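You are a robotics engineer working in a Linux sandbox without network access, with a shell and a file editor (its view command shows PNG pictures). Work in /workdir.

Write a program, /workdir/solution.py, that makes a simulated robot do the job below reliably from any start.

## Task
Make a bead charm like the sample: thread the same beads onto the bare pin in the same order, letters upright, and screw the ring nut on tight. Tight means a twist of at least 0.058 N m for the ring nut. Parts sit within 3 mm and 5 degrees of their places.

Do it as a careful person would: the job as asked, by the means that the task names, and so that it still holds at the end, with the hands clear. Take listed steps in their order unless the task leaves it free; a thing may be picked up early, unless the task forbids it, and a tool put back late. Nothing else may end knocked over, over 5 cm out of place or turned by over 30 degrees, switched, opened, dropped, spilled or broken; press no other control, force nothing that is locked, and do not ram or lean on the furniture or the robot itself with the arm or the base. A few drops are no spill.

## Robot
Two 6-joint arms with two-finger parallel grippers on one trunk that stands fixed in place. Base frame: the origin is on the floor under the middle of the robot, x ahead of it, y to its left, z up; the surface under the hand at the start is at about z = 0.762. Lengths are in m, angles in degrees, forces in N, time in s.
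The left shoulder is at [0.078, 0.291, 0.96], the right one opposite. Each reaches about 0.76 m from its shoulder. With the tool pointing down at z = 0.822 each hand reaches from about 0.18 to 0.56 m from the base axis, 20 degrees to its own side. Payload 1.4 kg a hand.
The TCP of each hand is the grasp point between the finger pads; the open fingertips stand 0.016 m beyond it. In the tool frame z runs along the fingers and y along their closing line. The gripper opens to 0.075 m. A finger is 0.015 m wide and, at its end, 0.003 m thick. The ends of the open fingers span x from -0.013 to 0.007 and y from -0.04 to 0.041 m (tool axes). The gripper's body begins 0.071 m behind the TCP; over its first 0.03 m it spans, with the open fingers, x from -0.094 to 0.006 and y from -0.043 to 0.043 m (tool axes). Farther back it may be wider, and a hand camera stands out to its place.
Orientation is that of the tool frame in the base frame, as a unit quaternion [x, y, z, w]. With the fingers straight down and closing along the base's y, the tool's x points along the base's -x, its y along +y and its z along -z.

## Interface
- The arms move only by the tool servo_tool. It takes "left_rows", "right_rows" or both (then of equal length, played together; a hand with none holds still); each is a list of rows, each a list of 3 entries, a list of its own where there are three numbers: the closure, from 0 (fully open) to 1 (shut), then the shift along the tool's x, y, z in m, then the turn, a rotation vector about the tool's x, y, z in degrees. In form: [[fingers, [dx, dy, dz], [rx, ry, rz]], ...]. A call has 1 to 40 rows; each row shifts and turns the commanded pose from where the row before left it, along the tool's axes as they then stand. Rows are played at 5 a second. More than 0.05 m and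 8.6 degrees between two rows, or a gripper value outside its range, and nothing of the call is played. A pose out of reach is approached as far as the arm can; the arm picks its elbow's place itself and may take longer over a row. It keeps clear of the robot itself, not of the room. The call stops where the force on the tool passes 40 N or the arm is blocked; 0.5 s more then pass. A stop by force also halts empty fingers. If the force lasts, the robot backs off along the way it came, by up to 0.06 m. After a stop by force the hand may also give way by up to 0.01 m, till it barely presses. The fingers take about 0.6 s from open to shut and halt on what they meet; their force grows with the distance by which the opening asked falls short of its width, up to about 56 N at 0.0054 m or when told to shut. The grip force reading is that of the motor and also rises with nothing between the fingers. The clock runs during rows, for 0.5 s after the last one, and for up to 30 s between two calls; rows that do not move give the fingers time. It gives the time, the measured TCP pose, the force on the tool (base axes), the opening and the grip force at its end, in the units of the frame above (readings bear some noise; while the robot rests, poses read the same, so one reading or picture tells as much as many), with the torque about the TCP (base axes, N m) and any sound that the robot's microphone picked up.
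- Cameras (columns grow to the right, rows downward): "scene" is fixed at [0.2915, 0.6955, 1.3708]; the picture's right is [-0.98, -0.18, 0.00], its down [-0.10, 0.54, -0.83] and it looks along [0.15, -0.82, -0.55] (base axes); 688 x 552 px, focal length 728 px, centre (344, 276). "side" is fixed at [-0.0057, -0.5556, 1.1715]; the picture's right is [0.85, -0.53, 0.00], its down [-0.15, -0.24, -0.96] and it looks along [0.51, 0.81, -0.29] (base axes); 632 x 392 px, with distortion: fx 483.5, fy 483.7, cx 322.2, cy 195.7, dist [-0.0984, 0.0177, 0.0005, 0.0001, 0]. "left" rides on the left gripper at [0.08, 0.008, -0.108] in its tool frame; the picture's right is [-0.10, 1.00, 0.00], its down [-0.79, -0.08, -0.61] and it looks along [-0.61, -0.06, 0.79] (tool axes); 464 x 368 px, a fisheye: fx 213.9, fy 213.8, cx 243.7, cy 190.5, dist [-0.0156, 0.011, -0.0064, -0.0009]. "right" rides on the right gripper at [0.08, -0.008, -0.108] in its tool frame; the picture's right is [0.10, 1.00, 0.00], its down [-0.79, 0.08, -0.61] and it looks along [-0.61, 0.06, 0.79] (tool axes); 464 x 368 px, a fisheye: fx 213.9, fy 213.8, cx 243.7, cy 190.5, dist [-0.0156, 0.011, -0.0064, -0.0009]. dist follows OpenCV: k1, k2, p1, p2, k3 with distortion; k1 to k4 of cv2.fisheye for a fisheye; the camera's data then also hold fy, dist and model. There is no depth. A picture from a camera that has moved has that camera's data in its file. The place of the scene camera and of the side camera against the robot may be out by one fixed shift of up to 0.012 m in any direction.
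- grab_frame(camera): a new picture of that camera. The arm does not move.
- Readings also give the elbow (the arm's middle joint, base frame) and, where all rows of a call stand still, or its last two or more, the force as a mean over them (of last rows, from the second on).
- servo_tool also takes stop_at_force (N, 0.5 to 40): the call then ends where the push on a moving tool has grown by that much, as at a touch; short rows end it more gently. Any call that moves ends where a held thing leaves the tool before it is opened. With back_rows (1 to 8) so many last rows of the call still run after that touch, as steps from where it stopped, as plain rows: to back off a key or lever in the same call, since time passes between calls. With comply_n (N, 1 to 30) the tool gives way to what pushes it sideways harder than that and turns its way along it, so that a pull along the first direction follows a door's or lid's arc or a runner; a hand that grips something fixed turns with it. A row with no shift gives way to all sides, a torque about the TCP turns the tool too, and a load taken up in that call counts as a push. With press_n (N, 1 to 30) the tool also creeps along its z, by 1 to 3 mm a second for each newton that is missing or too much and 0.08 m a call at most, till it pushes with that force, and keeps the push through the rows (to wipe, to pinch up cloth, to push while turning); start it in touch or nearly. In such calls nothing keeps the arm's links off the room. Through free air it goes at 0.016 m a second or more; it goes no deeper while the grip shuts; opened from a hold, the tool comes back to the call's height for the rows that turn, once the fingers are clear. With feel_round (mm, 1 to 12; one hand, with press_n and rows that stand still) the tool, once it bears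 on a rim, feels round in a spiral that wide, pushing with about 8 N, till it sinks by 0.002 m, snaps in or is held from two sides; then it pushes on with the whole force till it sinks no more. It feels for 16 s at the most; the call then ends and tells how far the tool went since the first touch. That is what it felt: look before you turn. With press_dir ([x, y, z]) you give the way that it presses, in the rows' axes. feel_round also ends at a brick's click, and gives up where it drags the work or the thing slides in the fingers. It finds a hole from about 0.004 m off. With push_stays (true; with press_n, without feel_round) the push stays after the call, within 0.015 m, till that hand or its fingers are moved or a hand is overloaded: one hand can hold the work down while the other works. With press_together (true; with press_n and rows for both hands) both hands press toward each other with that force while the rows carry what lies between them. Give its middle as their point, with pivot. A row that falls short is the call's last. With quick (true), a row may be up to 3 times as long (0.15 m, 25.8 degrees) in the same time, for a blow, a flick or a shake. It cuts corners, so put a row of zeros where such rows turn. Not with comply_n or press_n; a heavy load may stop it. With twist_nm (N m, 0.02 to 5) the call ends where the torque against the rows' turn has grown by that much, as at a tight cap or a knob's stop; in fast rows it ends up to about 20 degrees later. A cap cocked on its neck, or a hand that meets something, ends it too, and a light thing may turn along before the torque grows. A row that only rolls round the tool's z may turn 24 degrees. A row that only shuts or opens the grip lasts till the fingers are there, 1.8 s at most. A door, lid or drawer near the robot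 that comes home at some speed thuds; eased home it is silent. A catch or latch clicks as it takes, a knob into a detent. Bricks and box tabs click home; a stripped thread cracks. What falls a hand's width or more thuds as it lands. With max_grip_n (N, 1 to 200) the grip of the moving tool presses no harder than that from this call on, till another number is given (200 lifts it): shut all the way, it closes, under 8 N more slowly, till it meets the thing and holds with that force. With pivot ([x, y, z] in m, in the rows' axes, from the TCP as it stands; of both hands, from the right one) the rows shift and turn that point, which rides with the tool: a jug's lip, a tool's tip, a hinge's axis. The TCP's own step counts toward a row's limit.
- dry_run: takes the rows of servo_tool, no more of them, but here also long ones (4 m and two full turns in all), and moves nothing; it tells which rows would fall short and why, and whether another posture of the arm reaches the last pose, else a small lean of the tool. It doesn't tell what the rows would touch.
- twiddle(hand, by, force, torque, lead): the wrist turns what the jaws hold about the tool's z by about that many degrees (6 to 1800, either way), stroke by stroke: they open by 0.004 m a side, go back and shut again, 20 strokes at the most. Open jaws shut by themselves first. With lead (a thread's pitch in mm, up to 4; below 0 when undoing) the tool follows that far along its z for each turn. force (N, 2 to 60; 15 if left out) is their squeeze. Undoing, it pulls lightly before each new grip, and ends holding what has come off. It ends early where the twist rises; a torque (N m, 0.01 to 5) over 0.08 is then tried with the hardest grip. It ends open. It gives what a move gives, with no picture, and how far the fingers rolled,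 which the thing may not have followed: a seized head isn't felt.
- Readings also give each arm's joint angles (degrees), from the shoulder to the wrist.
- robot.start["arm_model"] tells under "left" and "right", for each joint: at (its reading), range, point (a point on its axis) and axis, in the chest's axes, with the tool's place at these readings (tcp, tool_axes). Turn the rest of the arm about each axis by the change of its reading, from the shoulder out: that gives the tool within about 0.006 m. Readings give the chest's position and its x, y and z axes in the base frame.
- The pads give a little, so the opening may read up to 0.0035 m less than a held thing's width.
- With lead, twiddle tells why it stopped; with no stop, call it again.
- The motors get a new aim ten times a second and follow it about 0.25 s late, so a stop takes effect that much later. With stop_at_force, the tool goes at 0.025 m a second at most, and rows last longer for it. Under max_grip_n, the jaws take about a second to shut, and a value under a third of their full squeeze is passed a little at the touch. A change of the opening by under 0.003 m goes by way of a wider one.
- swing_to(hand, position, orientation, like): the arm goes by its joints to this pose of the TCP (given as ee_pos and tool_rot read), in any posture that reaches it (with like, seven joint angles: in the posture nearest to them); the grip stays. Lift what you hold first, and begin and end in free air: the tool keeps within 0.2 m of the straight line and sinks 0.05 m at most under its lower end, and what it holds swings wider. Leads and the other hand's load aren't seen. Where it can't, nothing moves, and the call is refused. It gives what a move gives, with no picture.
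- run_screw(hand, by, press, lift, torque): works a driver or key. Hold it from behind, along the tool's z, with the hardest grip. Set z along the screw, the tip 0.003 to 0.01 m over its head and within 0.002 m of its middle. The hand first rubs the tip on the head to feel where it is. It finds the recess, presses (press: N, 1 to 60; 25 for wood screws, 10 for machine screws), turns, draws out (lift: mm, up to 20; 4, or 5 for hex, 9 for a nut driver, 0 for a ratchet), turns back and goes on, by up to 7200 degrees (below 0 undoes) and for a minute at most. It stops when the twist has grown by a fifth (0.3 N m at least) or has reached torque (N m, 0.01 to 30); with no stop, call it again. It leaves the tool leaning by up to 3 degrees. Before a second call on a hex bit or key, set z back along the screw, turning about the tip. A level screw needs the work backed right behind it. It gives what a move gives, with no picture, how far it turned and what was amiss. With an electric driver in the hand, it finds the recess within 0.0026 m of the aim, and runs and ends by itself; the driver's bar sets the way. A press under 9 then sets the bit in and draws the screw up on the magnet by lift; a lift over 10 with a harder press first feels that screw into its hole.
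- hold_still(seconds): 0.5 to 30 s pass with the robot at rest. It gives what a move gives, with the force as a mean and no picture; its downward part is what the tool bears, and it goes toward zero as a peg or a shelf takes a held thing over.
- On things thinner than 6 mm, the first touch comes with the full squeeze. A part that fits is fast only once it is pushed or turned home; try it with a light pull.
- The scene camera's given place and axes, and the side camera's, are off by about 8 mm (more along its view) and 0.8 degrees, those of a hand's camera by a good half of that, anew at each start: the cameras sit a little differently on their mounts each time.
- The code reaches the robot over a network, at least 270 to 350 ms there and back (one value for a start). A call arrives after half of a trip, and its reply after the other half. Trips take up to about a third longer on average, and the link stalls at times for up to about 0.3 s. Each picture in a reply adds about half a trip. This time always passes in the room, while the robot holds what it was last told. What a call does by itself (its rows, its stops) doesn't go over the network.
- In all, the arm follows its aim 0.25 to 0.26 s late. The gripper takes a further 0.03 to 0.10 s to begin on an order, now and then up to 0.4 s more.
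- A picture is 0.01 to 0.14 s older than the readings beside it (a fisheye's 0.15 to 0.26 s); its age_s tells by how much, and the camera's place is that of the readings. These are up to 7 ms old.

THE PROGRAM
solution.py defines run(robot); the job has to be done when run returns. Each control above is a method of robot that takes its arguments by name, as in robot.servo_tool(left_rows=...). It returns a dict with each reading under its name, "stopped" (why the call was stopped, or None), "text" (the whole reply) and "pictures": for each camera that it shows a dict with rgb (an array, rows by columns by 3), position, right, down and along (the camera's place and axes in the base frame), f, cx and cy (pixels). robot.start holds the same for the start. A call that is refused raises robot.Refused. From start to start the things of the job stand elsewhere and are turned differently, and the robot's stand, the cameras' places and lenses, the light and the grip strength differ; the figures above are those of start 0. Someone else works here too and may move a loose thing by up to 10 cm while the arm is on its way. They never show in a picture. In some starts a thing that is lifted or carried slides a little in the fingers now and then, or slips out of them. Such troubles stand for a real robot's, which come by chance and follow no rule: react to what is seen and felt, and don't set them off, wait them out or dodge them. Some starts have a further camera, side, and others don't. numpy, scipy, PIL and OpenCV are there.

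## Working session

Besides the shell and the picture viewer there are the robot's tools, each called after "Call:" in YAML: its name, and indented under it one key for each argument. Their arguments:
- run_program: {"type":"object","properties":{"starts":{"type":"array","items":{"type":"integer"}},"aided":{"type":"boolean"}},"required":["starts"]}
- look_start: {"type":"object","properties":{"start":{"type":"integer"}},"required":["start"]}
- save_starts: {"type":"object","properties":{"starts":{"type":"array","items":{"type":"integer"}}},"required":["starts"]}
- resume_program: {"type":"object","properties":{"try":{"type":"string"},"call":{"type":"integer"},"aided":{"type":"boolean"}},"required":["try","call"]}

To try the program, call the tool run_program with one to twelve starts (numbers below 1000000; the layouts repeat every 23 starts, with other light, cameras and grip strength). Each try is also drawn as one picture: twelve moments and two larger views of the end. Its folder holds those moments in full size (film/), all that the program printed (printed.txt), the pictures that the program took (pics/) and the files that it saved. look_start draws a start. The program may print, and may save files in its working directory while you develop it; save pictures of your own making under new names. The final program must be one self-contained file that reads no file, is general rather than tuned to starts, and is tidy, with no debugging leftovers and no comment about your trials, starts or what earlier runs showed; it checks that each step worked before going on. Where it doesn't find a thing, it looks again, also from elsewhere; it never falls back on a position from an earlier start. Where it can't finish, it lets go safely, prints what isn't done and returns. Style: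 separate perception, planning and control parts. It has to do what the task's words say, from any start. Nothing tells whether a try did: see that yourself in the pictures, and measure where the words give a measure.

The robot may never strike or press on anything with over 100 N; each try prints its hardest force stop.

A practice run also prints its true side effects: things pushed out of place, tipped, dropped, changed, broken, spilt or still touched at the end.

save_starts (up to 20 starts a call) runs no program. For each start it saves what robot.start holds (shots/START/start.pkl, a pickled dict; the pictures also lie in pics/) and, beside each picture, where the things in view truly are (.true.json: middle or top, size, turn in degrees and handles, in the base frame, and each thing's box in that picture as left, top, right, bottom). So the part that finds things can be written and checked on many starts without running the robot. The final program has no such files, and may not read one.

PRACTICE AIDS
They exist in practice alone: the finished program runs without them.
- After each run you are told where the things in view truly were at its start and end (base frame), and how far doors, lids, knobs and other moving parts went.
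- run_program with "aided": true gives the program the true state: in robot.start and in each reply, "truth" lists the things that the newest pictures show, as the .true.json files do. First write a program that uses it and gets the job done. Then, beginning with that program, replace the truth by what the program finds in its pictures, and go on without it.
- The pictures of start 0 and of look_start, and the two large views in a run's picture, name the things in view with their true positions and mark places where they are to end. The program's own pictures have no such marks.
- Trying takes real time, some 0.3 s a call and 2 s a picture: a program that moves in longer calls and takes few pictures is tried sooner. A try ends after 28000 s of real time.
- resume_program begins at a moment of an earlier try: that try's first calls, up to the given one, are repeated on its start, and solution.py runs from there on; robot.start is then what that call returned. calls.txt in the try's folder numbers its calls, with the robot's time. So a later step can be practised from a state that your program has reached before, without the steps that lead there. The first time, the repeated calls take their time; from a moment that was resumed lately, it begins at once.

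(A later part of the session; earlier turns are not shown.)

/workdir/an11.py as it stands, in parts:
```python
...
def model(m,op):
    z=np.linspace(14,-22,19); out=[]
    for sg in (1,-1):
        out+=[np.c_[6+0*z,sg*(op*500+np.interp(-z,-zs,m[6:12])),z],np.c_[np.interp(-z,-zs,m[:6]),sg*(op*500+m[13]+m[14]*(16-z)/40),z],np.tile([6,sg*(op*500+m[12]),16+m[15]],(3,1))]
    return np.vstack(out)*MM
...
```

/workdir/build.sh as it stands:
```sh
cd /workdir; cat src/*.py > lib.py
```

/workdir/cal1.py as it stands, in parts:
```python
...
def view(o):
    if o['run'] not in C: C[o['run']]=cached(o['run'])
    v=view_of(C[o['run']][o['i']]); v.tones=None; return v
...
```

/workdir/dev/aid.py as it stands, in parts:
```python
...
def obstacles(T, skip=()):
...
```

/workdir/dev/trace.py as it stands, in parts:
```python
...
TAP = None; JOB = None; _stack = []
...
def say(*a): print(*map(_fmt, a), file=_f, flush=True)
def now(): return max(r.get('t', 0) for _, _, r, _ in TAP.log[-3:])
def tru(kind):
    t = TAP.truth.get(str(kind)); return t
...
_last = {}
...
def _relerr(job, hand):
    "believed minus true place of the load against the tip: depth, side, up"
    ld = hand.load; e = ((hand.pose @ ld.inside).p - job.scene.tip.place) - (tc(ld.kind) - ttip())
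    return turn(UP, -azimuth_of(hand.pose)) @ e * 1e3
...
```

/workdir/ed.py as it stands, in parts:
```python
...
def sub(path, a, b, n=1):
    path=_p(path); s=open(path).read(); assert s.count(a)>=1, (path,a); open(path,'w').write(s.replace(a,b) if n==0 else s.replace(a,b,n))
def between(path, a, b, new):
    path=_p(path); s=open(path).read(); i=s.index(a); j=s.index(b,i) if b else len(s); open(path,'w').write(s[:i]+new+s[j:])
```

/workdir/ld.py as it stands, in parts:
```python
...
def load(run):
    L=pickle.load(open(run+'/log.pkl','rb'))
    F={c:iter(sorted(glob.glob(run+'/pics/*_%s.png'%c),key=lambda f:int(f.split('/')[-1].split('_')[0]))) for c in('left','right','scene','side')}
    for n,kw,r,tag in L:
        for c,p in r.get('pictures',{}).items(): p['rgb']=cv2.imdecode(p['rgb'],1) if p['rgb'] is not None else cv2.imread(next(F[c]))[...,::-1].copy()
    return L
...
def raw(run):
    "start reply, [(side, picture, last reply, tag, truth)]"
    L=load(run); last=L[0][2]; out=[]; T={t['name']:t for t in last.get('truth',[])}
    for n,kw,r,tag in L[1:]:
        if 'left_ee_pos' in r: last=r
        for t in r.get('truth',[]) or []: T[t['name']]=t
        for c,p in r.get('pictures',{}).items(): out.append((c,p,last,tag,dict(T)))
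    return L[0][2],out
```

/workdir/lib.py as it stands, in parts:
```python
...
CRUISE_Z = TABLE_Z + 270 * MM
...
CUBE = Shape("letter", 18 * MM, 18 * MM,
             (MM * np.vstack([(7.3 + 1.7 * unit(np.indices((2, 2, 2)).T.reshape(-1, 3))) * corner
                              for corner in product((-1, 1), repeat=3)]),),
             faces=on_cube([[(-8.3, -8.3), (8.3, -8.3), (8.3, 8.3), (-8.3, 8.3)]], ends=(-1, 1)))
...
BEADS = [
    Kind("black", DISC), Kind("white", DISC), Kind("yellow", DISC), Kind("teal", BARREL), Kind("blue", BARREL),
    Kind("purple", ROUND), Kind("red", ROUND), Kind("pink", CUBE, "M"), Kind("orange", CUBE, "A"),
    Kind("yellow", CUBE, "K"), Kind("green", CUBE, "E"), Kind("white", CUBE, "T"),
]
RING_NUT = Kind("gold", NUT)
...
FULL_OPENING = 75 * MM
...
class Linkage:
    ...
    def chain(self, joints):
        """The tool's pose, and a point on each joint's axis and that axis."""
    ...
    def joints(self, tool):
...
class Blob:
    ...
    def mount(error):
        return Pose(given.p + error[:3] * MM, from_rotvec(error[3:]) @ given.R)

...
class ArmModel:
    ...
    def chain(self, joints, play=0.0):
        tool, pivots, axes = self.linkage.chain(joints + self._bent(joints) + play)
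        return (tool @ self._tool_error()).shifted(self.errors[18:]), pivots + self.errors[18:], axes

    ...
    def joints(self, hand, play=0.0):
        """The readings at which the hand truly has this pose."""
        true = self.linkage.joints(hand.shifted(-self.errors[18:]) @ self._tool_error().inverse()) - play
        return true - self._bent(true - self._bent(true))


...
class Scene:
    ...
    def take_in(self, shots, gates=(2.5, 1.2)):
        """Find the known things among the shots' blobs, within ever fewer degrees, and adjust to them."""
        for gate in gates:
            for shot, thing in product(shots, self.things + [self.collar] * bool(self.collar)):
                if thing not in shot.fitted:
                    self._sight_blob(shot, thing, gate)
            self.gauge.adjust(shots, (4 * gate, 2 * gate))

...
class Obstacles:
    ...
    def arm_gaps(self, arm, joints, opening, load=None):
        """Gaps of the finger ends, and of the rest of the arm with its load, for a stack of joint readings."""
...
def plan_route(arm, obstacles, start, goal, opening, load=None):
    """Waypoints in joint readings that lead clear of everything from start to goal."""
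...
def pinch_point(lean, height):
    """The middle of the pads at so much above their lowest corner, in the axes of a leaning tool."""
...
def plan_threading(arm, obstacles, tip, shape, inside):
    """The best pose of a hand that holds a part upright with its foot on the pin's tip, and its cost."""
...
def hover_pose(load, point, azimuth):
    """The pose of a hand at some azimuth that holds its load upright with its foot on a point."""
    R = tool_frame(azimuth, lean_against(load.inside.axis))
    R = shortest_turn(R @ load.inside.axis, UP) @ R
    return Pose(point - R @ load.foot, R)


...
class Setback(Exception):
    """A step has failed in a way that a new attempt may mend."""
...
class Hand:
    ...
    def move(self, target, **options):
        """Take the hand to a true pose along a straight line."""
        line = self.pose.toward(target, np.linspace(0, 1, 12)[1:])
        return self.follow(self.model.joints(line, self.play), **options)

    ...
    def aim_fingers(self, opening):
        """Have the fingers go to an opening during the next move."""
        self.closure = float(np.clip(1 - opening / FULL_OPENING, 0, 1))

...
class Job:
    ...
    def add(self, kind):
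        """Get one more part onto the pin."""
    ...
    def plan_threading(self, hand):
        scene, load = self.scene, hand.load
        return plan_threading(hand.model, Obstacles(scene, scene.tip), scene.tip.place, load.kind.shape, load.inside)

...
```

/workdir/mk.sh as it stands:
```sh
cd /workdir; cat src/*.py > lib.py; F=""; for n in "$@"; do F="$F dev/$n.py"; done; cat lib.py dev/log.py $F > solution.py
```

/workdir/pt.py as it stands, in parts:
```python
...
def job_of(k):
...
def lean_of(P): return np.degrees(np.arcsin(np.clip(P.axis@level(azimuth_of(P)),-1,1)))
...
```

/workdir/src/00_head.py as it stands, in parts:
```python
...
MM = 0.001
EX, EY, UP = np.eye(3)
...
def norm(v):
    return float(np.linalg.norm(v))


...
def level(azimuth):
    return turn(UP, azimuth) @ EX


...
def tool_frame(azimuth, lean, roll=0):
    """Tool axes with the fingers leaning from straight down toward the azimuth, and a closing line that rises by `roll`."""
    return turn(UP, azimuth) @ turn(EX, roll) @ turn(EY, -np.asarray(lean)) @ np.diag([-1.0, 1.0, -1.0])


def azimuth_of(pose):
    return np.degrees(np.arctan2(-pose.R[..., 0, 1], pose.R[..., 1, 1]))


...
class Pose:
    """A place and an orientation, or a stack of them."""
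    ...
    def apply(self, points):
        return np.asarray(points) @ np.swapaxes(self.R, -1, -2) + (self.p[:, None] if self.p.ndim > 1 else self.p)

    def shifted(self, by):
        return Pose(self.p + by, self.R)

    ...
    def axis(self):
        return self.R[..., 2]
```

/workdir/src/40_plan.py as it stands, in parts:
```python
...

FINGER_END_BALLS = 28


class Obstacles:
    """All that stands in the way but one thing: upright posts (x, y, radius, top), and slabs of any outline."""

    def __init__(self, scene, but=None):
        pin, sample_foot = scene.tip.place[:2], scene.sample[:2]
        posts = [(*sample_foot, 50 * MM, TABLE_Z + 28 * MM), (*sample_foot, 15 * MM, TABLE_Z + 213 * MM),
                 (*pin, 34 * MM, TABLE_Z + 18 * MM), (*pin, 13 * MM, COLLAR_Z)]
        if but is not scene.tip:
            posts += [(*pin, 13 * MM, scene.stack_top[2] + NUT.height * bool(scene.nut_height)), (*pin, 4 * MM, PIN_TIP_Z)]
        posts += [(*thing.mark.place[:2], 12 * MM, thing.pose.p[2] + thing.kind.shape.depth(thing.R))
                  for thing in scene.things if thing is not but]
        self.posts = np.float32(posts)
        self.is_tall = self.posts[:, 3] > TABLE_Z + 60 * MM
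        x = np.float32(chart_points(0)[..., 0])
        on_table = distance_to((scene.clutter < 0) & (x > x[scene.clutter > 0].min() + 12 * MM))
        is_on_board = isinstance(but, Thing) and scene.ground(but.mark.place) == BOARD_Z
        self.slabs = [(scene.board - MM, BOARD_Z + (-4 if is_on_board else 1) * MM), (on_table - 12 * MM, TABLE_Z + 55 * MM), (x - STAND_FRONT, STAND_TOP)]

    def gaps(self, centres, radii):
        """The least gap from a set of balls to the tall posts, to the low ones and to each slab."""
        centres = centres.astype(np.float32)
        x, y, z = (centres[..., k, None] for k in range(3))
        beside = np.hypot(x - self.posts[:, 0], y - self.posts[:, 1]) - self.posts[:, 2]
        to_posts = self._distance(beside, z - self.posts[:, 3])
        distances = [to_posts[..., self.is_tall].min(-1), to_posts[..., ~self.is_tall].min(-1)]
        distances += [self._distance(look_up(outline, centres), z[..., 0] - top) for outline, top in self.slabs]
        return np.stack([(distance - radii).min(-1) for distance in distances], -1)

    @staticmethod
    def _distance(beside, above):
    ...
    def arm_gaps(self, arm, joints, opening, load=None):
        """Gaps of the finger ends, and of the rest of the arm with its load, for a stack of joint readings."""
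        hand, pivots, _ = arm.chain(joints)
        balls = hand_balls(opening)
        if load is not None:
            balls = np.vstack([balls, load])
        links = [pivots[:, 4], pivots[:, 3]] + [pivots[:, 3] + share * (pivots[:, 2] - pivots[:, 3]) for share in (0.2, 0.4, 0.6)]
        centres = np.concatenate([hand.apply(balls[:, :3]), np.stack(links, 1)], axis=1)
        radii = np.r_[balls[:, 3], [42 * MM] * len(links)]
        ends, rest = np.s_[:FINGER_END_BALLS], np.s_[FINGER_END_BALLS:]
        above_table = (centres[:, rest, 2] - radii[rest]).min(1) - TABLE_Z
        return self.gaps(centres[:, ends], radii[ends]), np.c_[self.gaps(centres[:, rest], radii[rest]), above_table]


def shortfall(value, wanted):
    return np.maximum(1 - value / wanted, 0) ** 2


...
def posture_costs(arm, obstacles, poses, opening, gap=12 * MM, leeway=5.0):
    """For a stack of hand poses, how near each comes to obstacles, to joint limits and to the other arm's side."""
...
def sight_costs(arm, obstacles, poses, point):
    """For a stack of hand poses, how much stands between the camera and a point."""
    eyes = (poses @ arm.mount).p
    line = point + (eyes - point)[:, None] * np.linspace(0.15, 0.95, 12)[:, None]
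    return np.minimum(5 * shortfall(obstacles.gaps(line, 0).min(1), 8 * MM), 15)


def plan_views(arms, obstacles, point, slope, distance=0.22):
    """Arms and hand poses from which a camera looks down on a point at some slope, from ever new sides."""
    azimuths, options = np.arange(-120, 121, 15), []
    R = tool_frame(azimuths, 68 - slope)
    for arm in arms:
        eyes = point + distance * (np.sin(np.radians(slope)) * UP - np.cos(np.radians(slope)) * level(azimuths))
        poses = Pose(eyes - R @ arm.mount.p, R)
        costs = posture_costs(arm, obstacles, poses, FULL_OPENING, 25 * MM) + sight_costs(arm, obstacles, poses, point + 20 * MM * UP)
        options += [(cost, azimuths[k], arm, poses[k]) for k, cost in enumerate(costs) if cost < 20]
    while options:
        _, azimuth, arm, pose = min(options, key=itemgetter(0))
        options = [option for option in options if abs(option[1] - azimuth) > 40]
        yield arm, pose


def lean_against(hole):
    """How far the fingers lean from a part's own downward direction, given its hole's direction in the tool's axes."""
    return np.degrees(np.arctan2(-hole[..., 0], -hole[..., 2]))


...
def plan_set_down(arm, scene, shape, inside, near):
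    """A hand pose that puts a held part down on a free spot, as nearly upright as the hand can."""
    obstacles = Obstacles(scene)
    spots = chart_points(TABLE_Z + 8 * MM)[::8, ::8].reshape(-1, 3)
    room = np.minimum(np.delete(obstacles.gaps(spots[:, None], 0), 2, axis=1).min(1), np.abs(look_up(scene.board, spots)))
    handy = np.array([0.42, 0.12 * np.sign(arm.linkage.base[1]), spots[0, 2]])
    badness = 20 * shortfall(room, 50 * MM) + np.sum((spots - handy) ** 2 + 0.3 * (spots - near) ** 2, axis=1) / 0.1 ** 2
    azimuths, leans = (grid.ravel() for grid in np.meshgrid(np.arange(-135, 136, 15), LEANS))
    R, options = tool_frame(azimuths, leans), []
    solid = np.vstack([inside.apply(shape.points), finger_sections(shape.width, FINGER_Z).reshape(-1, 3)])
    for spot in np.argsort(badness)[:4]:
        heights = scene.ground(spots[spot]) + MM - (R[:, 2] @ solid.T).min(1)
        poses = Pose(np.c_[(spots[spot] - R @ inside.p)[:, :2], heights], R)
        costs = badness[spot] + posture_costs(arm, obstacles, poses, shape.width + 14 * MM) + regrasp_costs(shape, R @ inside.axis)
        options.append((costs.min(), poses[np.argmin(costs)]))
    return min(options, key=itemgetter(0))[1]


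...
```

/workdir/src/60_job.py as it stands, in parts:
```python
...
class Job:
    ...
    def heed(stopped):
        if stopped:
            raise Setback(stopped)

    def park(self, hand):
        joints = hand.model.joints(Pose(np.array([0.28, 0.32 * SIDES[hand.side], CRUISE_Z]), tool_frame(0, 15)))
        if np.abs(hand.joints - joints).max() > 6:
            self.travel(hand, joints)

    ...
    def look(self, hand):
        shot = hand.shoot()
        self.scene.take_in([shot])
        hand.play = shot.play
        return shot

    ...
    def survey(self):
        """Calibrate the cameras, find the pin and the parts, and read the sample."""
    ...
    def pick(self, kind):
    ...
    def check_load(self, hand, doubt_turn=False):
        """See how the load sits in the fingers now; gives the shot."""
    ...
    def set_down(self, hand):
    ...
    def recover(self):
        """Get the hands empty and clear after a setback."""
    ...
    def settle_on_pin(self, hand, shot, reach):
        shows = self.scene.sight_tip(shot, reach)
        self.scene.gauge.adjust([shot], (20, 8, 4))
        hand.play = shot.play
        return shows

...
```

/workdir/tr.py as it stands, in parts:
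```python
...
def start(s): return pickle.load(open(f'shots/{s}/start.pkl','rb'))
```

View /workdir/v/a.png

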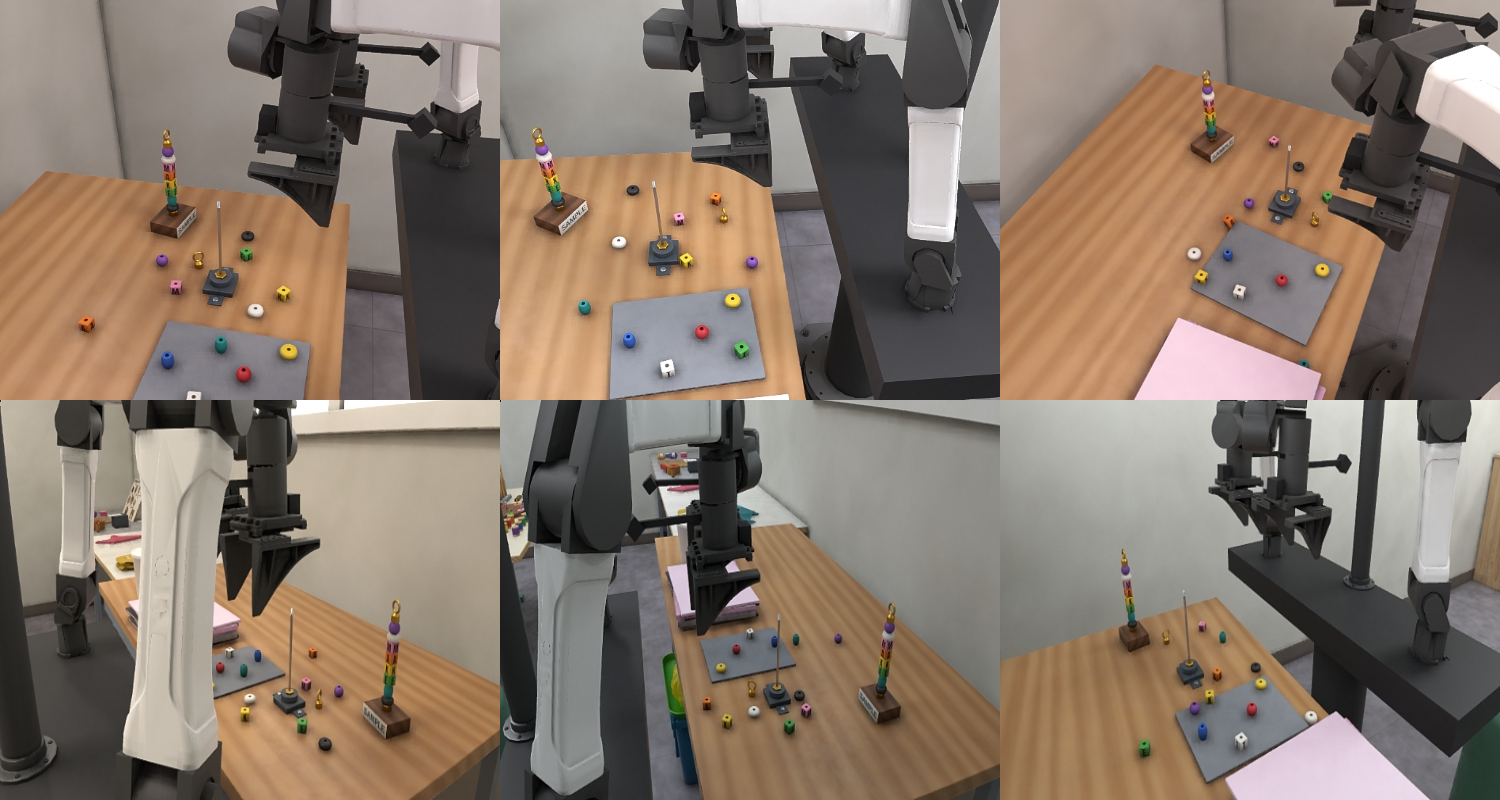

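```bash
cd /workdir && cp -r src src_v3 && cat pt.py && python - <<'E'
from ed import *
sub('40_plan.py','''FINGER_END_BALLS = 28


class Obstacles:
    """All that stands in the way but one thing: upright posts (x, y, radius, top), and slabs of any outline."""

    def __init__(self, scene, but=None):
''','''FINGER_END_BALLS = 28


def arm_balls(arm, joints):
    """A few big balls that fill a whole arm and leave a margin round it."""
    hand, pivots, _ = arm.chain(joints)
    in_hand = MM * np.array([(0, 0, 0, 45), (-15, 0, -25, 55), (-45, 0, -65, 75), (-44, 0, -125, 70), (-70, 0, -175, 80), (60, 0, -112, 50)])
    links = np.vstack([np.linspace(pivots[3], pivots[2], 4), np.linspace(pivots[2], pivots[1], 4)[1:]])
    return np.vstack([np.c_[hand.apply(in_hand[:, :3]), in_hand[:, 3]], np.c_[links, np.full(len(links), 70 * MM)]])


def resting_joints(arm):
    """Where an idle arm waits; the left one, which has room beside it, swings outward."""
    azimuth = 50 if arm.linkage.base[1] > 0 else -5
    return arm.joints(Pose(np.r_[(arm.linkage.base + 0.22 * level(azimuth))[:2], CRUISE_Z], tool_frame(azimuth, 15)))


class Obstacles:
    """All that stands in the way but one thing: upright posts (x, y, radius, top), slabs of any outline, and the arms.

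    An arm is taken to be resting unless `postures` gives its joint readings.
    """

    def __init__(self, scene, but=None, postures=()):
        postures = {arm: resting_joints(arm) for arm in scene.gauge.arms} | dict(postures)
        self.other_arm = {arm: np.float32(arm_balls(other, postures[other])) for arm, other in permutations(postures)}
''')
sub('40_plan.py','''    def gaps(self, centres, radii):
        """The least gap from a set of balls to the tall posts, to the low ones and to each slab."""''','''    def gaps(self, arm, centres, radii):
        """The least gap from a set of an arm's balls to the tall posts, to the low ones, to each slab and to the other arm."""''')
sub('40_plan.py','''for outline, top in self.slabs]
        return''','''for outline, top in self.slabs]
        balls = self.other_arm[arm]
        distances.append((np.sqrt((x - balls[:, 0]) ** 2 + (y - balls[:, 1]) ** 2 + (z - balls[:, 2]) ** 2) - balls[:, 3]).min(-1))
        return''')
sub('40_plan.py','self.gaps(centres[:, ends], radii[ends]), np.c_[self.gaps(centres[:, rest]','self.gaps(arm, centres[:, ends], radii[ends]), np.c_[self.gaps(arm, centres[:, rest]')
sub('40_plan.py','''    return np.minimum(5 * shortfall(obstacles.gaps(line, 0).min(1), 8 * MM), 15)''','''    return np.minimum(5 * shortfall(obstacles.gaps(arm, line, 0)[:, :-1].min(1), 8 * MM), 15)''')
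sub('40_plan.py','obstacles.gaps(spots[:, None], 0)','obstacles.gaps(arm, spots[:, None], 0)')
between('40_plan.py','def plan_views(','def lean_against','''def viewing_poses(arm, point, azimuths, slopes, distances, dips=16):
    """Hand poses whose camera looks down on a point at some slopes, and has it so many degrees below the picture's middle."""
    R, slopes = tool_frame(azimuths, 52 + dips - slopes), np.radians(slopes)[..., None]
    eyes = point + np.asarray(distances)[..., None] * (np.sin(slopes) * UP - np.cos(slopes) * level(azimuths))
    return Pose(eyes - R @ arm.mount.p, R)


def plan_views(arms, obstacles, point, slope):
    """Arms and hand poses from which a camera looks down on a point at some slope, from ever new sides."""
    azimuths, options = np.arange(-120, 121, 15), []
    for arm in arms:
        poses = viewing_poses(arm, point, azimuths, slope, 0.22)
        costs = posture_costs(arm, obstacles, poses, FULL_OPENING, 25 * MM) + sight_costs(arm, obstacles, poses, point + 20 * MM * UP)
        options += [(cost, azimuths[k], arm, poses[k]) for k, cost in enumerate(costs) if cost < 20]
    while options:
        _, azimuth, arm, pose = min(options, key=itemgetter(0))
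        options = [option for option in options if abs(option[1] - azimuth) > 40]
        yield arm, pose


def plan_watching(arm, obstacles, tip, azimuth):
    """Poses, best first, from which a hand watches the pin's tip from aside while the other one works from an azimuth."""
    grid = np.meshgrid(np.arange(40, 121, 8), (17, 24, 31), np.arange(0.19, 0.31, 0.02), (0, 10, 20))
    asides, slopes, distances, dips = (axis.ravel() for axis in grid)
    poses = viewing_poses(arm, tip, azimuth - np.sign(arm.linkage.base[1]) * asides, slopes, distances, dips)
    costs = posture_costs(arm, obstacles, poses, FULL_OPENING, 15 * MM, 8) + sight_costs(arm, obstacles, poses, tip + 20 * MM * UP)
    costs += ((asides - 65) / 25) ** 2 + ((slopes - 22) / 12) ** 2 + ((distances - 0.17) / 0.06) ** 2 + ((dips - 10) / 25) ** 2
    while True:
        best = np.argmin(costs)
        yield poses[best]
        costs += 3 * (np.abs(asides - asides[best]) < 12) + 3 * (distances < distances[best] + 0.01)


''')
E
grep -n "import" src/00_head.py; cat ed.py
```

```text
"""planning test on the true layouts"""
import pickle,sys,time
from lib import *
np.set_printoptions(precision=1,suppress=True,linewidth=170)
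TR=pickle.load(open('truth.pkl','rb'))
st=pickle.load(open('shots/0/start.pkl','rb'))
class Rb: start=st
ORDER=[BEADS[i] for i in (0,3,10,9,8,7,1,5)]
def box(t): return filled(chart_cells(cv2.boxPoints((t['centre'][:2],t['size'][:2],t['yaw']))))
def job_of(k):
    T,C=TR[k]; j=Job(Rb); sc=j.scene; pin=np.array(T['charm pin']['centre'])
    sc.tip=sc.gauge.add_landmark(np.r_[pin[:2],PIN_TIP_Z],np.ones(3))
    sc.sample=np.r_[T['sample charm']['centre'][:2] if 'sample charm' in T else pin[:2]+(0.16,-0.12),SAMPLE_FOOT_Z]
    sc.board=distance_to(box(T.get('bead board',dict(centre=pin+(-.025,.175,0),size=[.17,.225],yaw=-90))))
    P=chart_points(0); cl=(P[...,0]<.2)|(P[...,0]>.8)
    for c in C: cl|=box(c)
    sc.clutter=distance_to(cl)
    for kind in BEADS+[RING_NUT]:
        t=T.get(str(kind))
        if t:
            R=turn(UP,t['yaw'])@turn(EX,90*(t['tilt']>60)); th=sc.add_thing(HUES[kind.colour],np.array(t['centre'])+R@kind.shape.centroid); th.kind=kind; th.R=R; th.belief=1; th.t=t
    return j
def lean_of(P): return np.degrees(np.arcsin(np.clip(P.axis@level(azimuth_of(P)),-1,1)))
if __name__=='__main__':
    tot=[];t0=time.time()
    for k in range(23):
        j=job_of(k); sc=j.scene; row=[]
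        for kind in ORDER+[RING_NUT]:
            th=sc.find(kind)
            if th:
                g=plan_grasp(j.arms,sc,th); tot.append(g.cost); d=th.pose.p-sc.tip.place
                ends,rest=Obstacles(sc,th).arm_gaps(g.arm,g.arm.joints(g.pose)[None],g.opening)
                if g.cost>12: row.append('%s@%.0f/%.0f:%s%.0f/%.0f/%.0f%s c%.0f g%.0f'%(kind.letter or kind.colour[0],norm(d[:2])*1e3,heading(d),'LR'[j.arms.index(g.arm)],azimuth_of(g.pose),lean_of(g.pose),np.degrees(np.arcsin(g.pose.R[2,1])),'' if g.is_square else '*',g.cost,1e3*min(ends[0,0],rest[0,0])))
                sc.things.remove(th)
            sc.stack.append(kind)
        print(k,' | '.join(row))
    print(len(tot),np.histogram(tot,[0,5,12,20,30,50,1e9])[0],(time.time()-t0)/len(tot))
6:from dataclasses import dataclass, field, replace
7:from functools import cached_property, partial
8:from itertools import islice, product
9:from operator import itemgetter
11:import cv2
12:import numpy as np
13:from scipy import ndimage
14:from scipy.linalg import block_diag
15:from scipy.optimize import least_squares
16:from scipy.spatial.transform import Rotation
def _p(path): return path if '/' in path else '/workdir/src/'+path+('' if path.endswith('.py') else '.py')
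def sub(path, a, b, n=1):
    path=_p(path); s=open(path).read(); assert s.count(a)>=1, (path,a); open(path,'w').write(s.replace(a,b) if n==0 else s.replace(a,b,n))
def between(path, a, b, new):
    path=_p(path); s=open(path).read(); i=s.index(a); j=s.index(b,i) if b else len(s); open(path,'w').write(s[:i]+new+s[j:])
```

```bash
cd /workdir && sed -i 's/from itertools import islice, product/from itertools import islice, permutations, product/' src/00_head.py && sh build.sh && cat > pt3.py <<'E'
from pt import *
seen=set()
for k in range(23):
    j=job_of(k); sc=j.scene; tip=sc.tip.place; row=[]
    key=tuple((tip[:2]*100).round())
    if key in seen: continue
    seen.add(key)
    for a,b in (j.arms,j.arms[::-1]):
        for lean in (35,50,75):
            R=tool_frame(0,lean).T; P,c=plan_threading(a,Obstacles(sc,sc.tip),tip,CUBE,Pose(pinch_point(lean,7*MM),R))
            ob=Obstacles(sc,None,{a:a.joints(P.shifted(10*MM*UP))}); W=next(plan_watching(b,ob,tip,azimuth_of(P))); cam=(W@b.mount).p; d=tip-cam
            q=b.joints(W)[None]; e,r=ob.arm_gaps(b,q,.075)
            row.append('%.0f/%.0f d%.0f s%.0f l%.0f g%.0f c%.1f'%(azimuth_of(P),azimuth_of(W),norm(d)*1e3,np.degrees(np.arcsin(-d[2]/norm(d))),lean_of(W),1e3*min(e[0,-1],r[0,-2]),posture_costs(b,ob,W[None],.075,.015,8)[0]))
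    print(k,(tip[:2]*1e3).round(),' | '.join(row))
E
python pt3.py
```

```text
0 [460.  55.] -30/50 d270 s17 l55 g18 c0.0 | -30/50 d270 s17 l55 g13 c0.2 | -30/50 d250 s17 l55 g6 c0.4 | 40/-40 d270 s17 l55 g17 c0.0 | 40/-56 d250 s17 l55 g20 c0.1 | 40/-48 d250 s17 l55 g12 c0.0
2 [460. -95.] -40/32 d270 s17 l55 g12 c0.3 | -40/40 d270 s17 l55 g13 c0.2 | -40/40 d250 s17 l55 g6 c0.4 | 30/-50 d270 s17 l55 g17 c0.0 | 30/-66 d250 s17 l55 g20 c0.1 | 30/-58 d250 s17 l55 g12 c0.0
4 [410.  55.] -40/40 d270 s17 l55 g18 c0.0 | -40/56 d250 s17 l55 g21 c0.0 | -40/40 d250 s17 l55 g6 c0.4 | 50/-30 d270 s17 l55 g17 c0.0 | 50/-46 d250 s17 l55 g20 c0.0 | 50/-38 d250 s17 l55 g12 c0.0
5 [460.   5.] -40/40 d270 s17 l55 g18 c0.0 | -40/40 d270 s17 l55 g13 c0.2 | -40/40 d250 s17 l55 g6 c0.4 | 40/-40 d270 s17 l55 g17 c0.0 | 40/-56 d250 s17 l55 g20 c0.1 | 40/-48 d250 s17 l55 g12 c0.0
7 [460. 105.] -30/50 d270 s17 l55 g18 c0.0 | -30/50 d270 s17 l55 g13 c0.2 | -30/50 d250 s17 l55 g6 c0.4 | 50/-30 d270 s17 l55 g17 c0.0 | 50/-46 d250 s17 l55 g20 c0.1 | 50/-38 d250 s17 l55 g12 c0.0
8 [510.   5.] -30/42 d270 s17 l55 g12 c0.3 | -30/50 d270 s17 l55 g13 c0.2 | -30/50 d250 s17 l55 g6 c0.4 | 30/-50 d270 s17 l55 g17 c0.0 | 30/-66 d250 s17 l55 g20 c0.1 | 30/-58 d250 s17 l55 g12 c0.1
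9 [510.  55.] -30/42 d270 s17 l55 g12 c0.3 | -30/50 d270 s17 l55 g13 c0.2 | -30/50 d250 s17 l55 g6 c0.4 | 40/-40 d270 s17 l55 g17 c0.0 | 40/-56 d250 s17 l55 g20 c0.1 | 40/-48 d250 s17 l55 g12 c0.1
10 [460. -45.] -40/40 d270 s17 l55 g18 c0.0 | -40/40 d270 s17 l55 g13 c0.2 | -40/40 d250 s17 l55 g6 c0.4 | 30/-50 d270 s17 l55 g17 c0.0 | 30/-66 d250 s17 l55 g20 c0.1 | 30/-58 d250 s17 l55 g12 c0.0
11 [510. -45.] -40/32 d270 s17 l55 g12 c0.3 | -40/40 d270 s17 l55 g13 c0.2 | -40/40 d250 s17 l55 g6 c0.4 | 30/-50 d270 s17 l55 g17 c0.0 | 30/-66 d250 s17 l55 g20 c0.1 | 30/-58 d250 s17 l55 g12 c0.1
```

```bash
cd /workdir && python - <<'E'
from ed import *
between('60_job.py','    def travel(self, hand, joints):','    @staticmethod','''    def other(self, hand):
        return self.hands[hand is self.hands[0]]

    def obstacles(self):
        """All that stands in the way just now."""
        return Obstacles(self.scene, postures={hand.model: hand.joints for hand in self.hands})

    def travel(self, hand, joints):
        route = [joints]
        if self.scene.clutter is not None:
            opening = max(hand.opening, FULL_OPENING * (1 - hand.closure))
            route = plan_route(hand.model, self.obstacles(), hand.joints, joints, opening, hand.load.ball if hand.load else None)
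        self.heed(hand.travel(route))
        if norm(hand.pose.p - hand.model.hand(joints).p) > 30 * MM:
            raise Setback("the arm was held back")

''')
between('60_job.py','    def park(self, hand):','    def look(self','''    def park(self, hand):
        joints = resting_joints(hand.model)
        if np.abs(hand.joints - joints).max() > 6:
            self.travel(hand, joints)

    def go(self, hand, pose):
        """Take a hand to a pose, with the other hand out of the way."""
        self.park(self.other(hand))
        self.travel(hand, hand.model.joints(pose))

''')
E
cat > dev/e11.py <<'E'


def _do(job):
    job.survey(); sc = job.scene
    seed = int(abs(job.robot.start['left_ee_pos'][0]) * 1e4) % 3
    kinds = [[BEADS[0], BEADS[10], RING_NUT], [BEADS[1], BEADS[8], RING_NUT], [BEADS[3], BEADS[5], BEADS[7], BEADS[9]]][seed]
    for kind in kinds:
        say('==', kind)
        try:
            hand = job.pick(kind)
            if hand.load.grasp.is_square and job.plan_threading(hand)[1] < 20:
                pose, _ = job.plan_threading(hand); az = azimuth_of(pose); w = job.other(hand)
                job.go(hand, pose.shifted(20 * MM * UP))
                w.aim_fingers(FULL_OPENING)
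                for n, wp in enumerate(islice(plan_watching(w.model, job.obstacles(), sc.tip.place, az), 1)):
                    job.travel(w, w.model.joints(wp))
                    for h, off in ((20, (0, 0)), (13, (2, 1)), (9, (-2, -1))):
                        hand.move(hover_pose(hand.load, sc.tip.place + MM * np.r_[off, h], az), speed=0.6)
                        TAP.tag = 'pair'
                        shot = job.check_load(hand); sc.take_in([shot]); job.settle_on_pin(hand, shot, 9 * MM)
                        TAP.tag = 'watch'; ws = job.look(w); job.settle_on_pin(w, ws, 9 * MM); TAP.tag = ''
                        DATA.append(dict(kind=(BEADS + [RING_NUT]).index(kind), inside=(hand.load.inside.p, hand.load.inside.R), hand=(hand.pose.p, hand.pose.R), opening=hand.opening, tip=sc.tip.place.copy(),
                            cams=[(s.view.pose.p, s.view.pose.R, s.arm.mount.p, s.arm.mount.R, s.view.opening) for s in (shot, ws)], call=len(TAP.log) - 1, truth=tru(kind), pin=tru('charm pin')))
                        say('  pair', h, 'err', _relerr(job, hand), 'clar', _last['tip'])
            job.set_down(hand)
        except Setback:
            job.recover()
    _pickle.dump(DATA, open('data.pkl', 'wb'))
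DATA = []
Job.do = _do
E
sh mk.sh trace e11; python -c "import solution" && rm -f notes.txt
```

```text
(no output)
```

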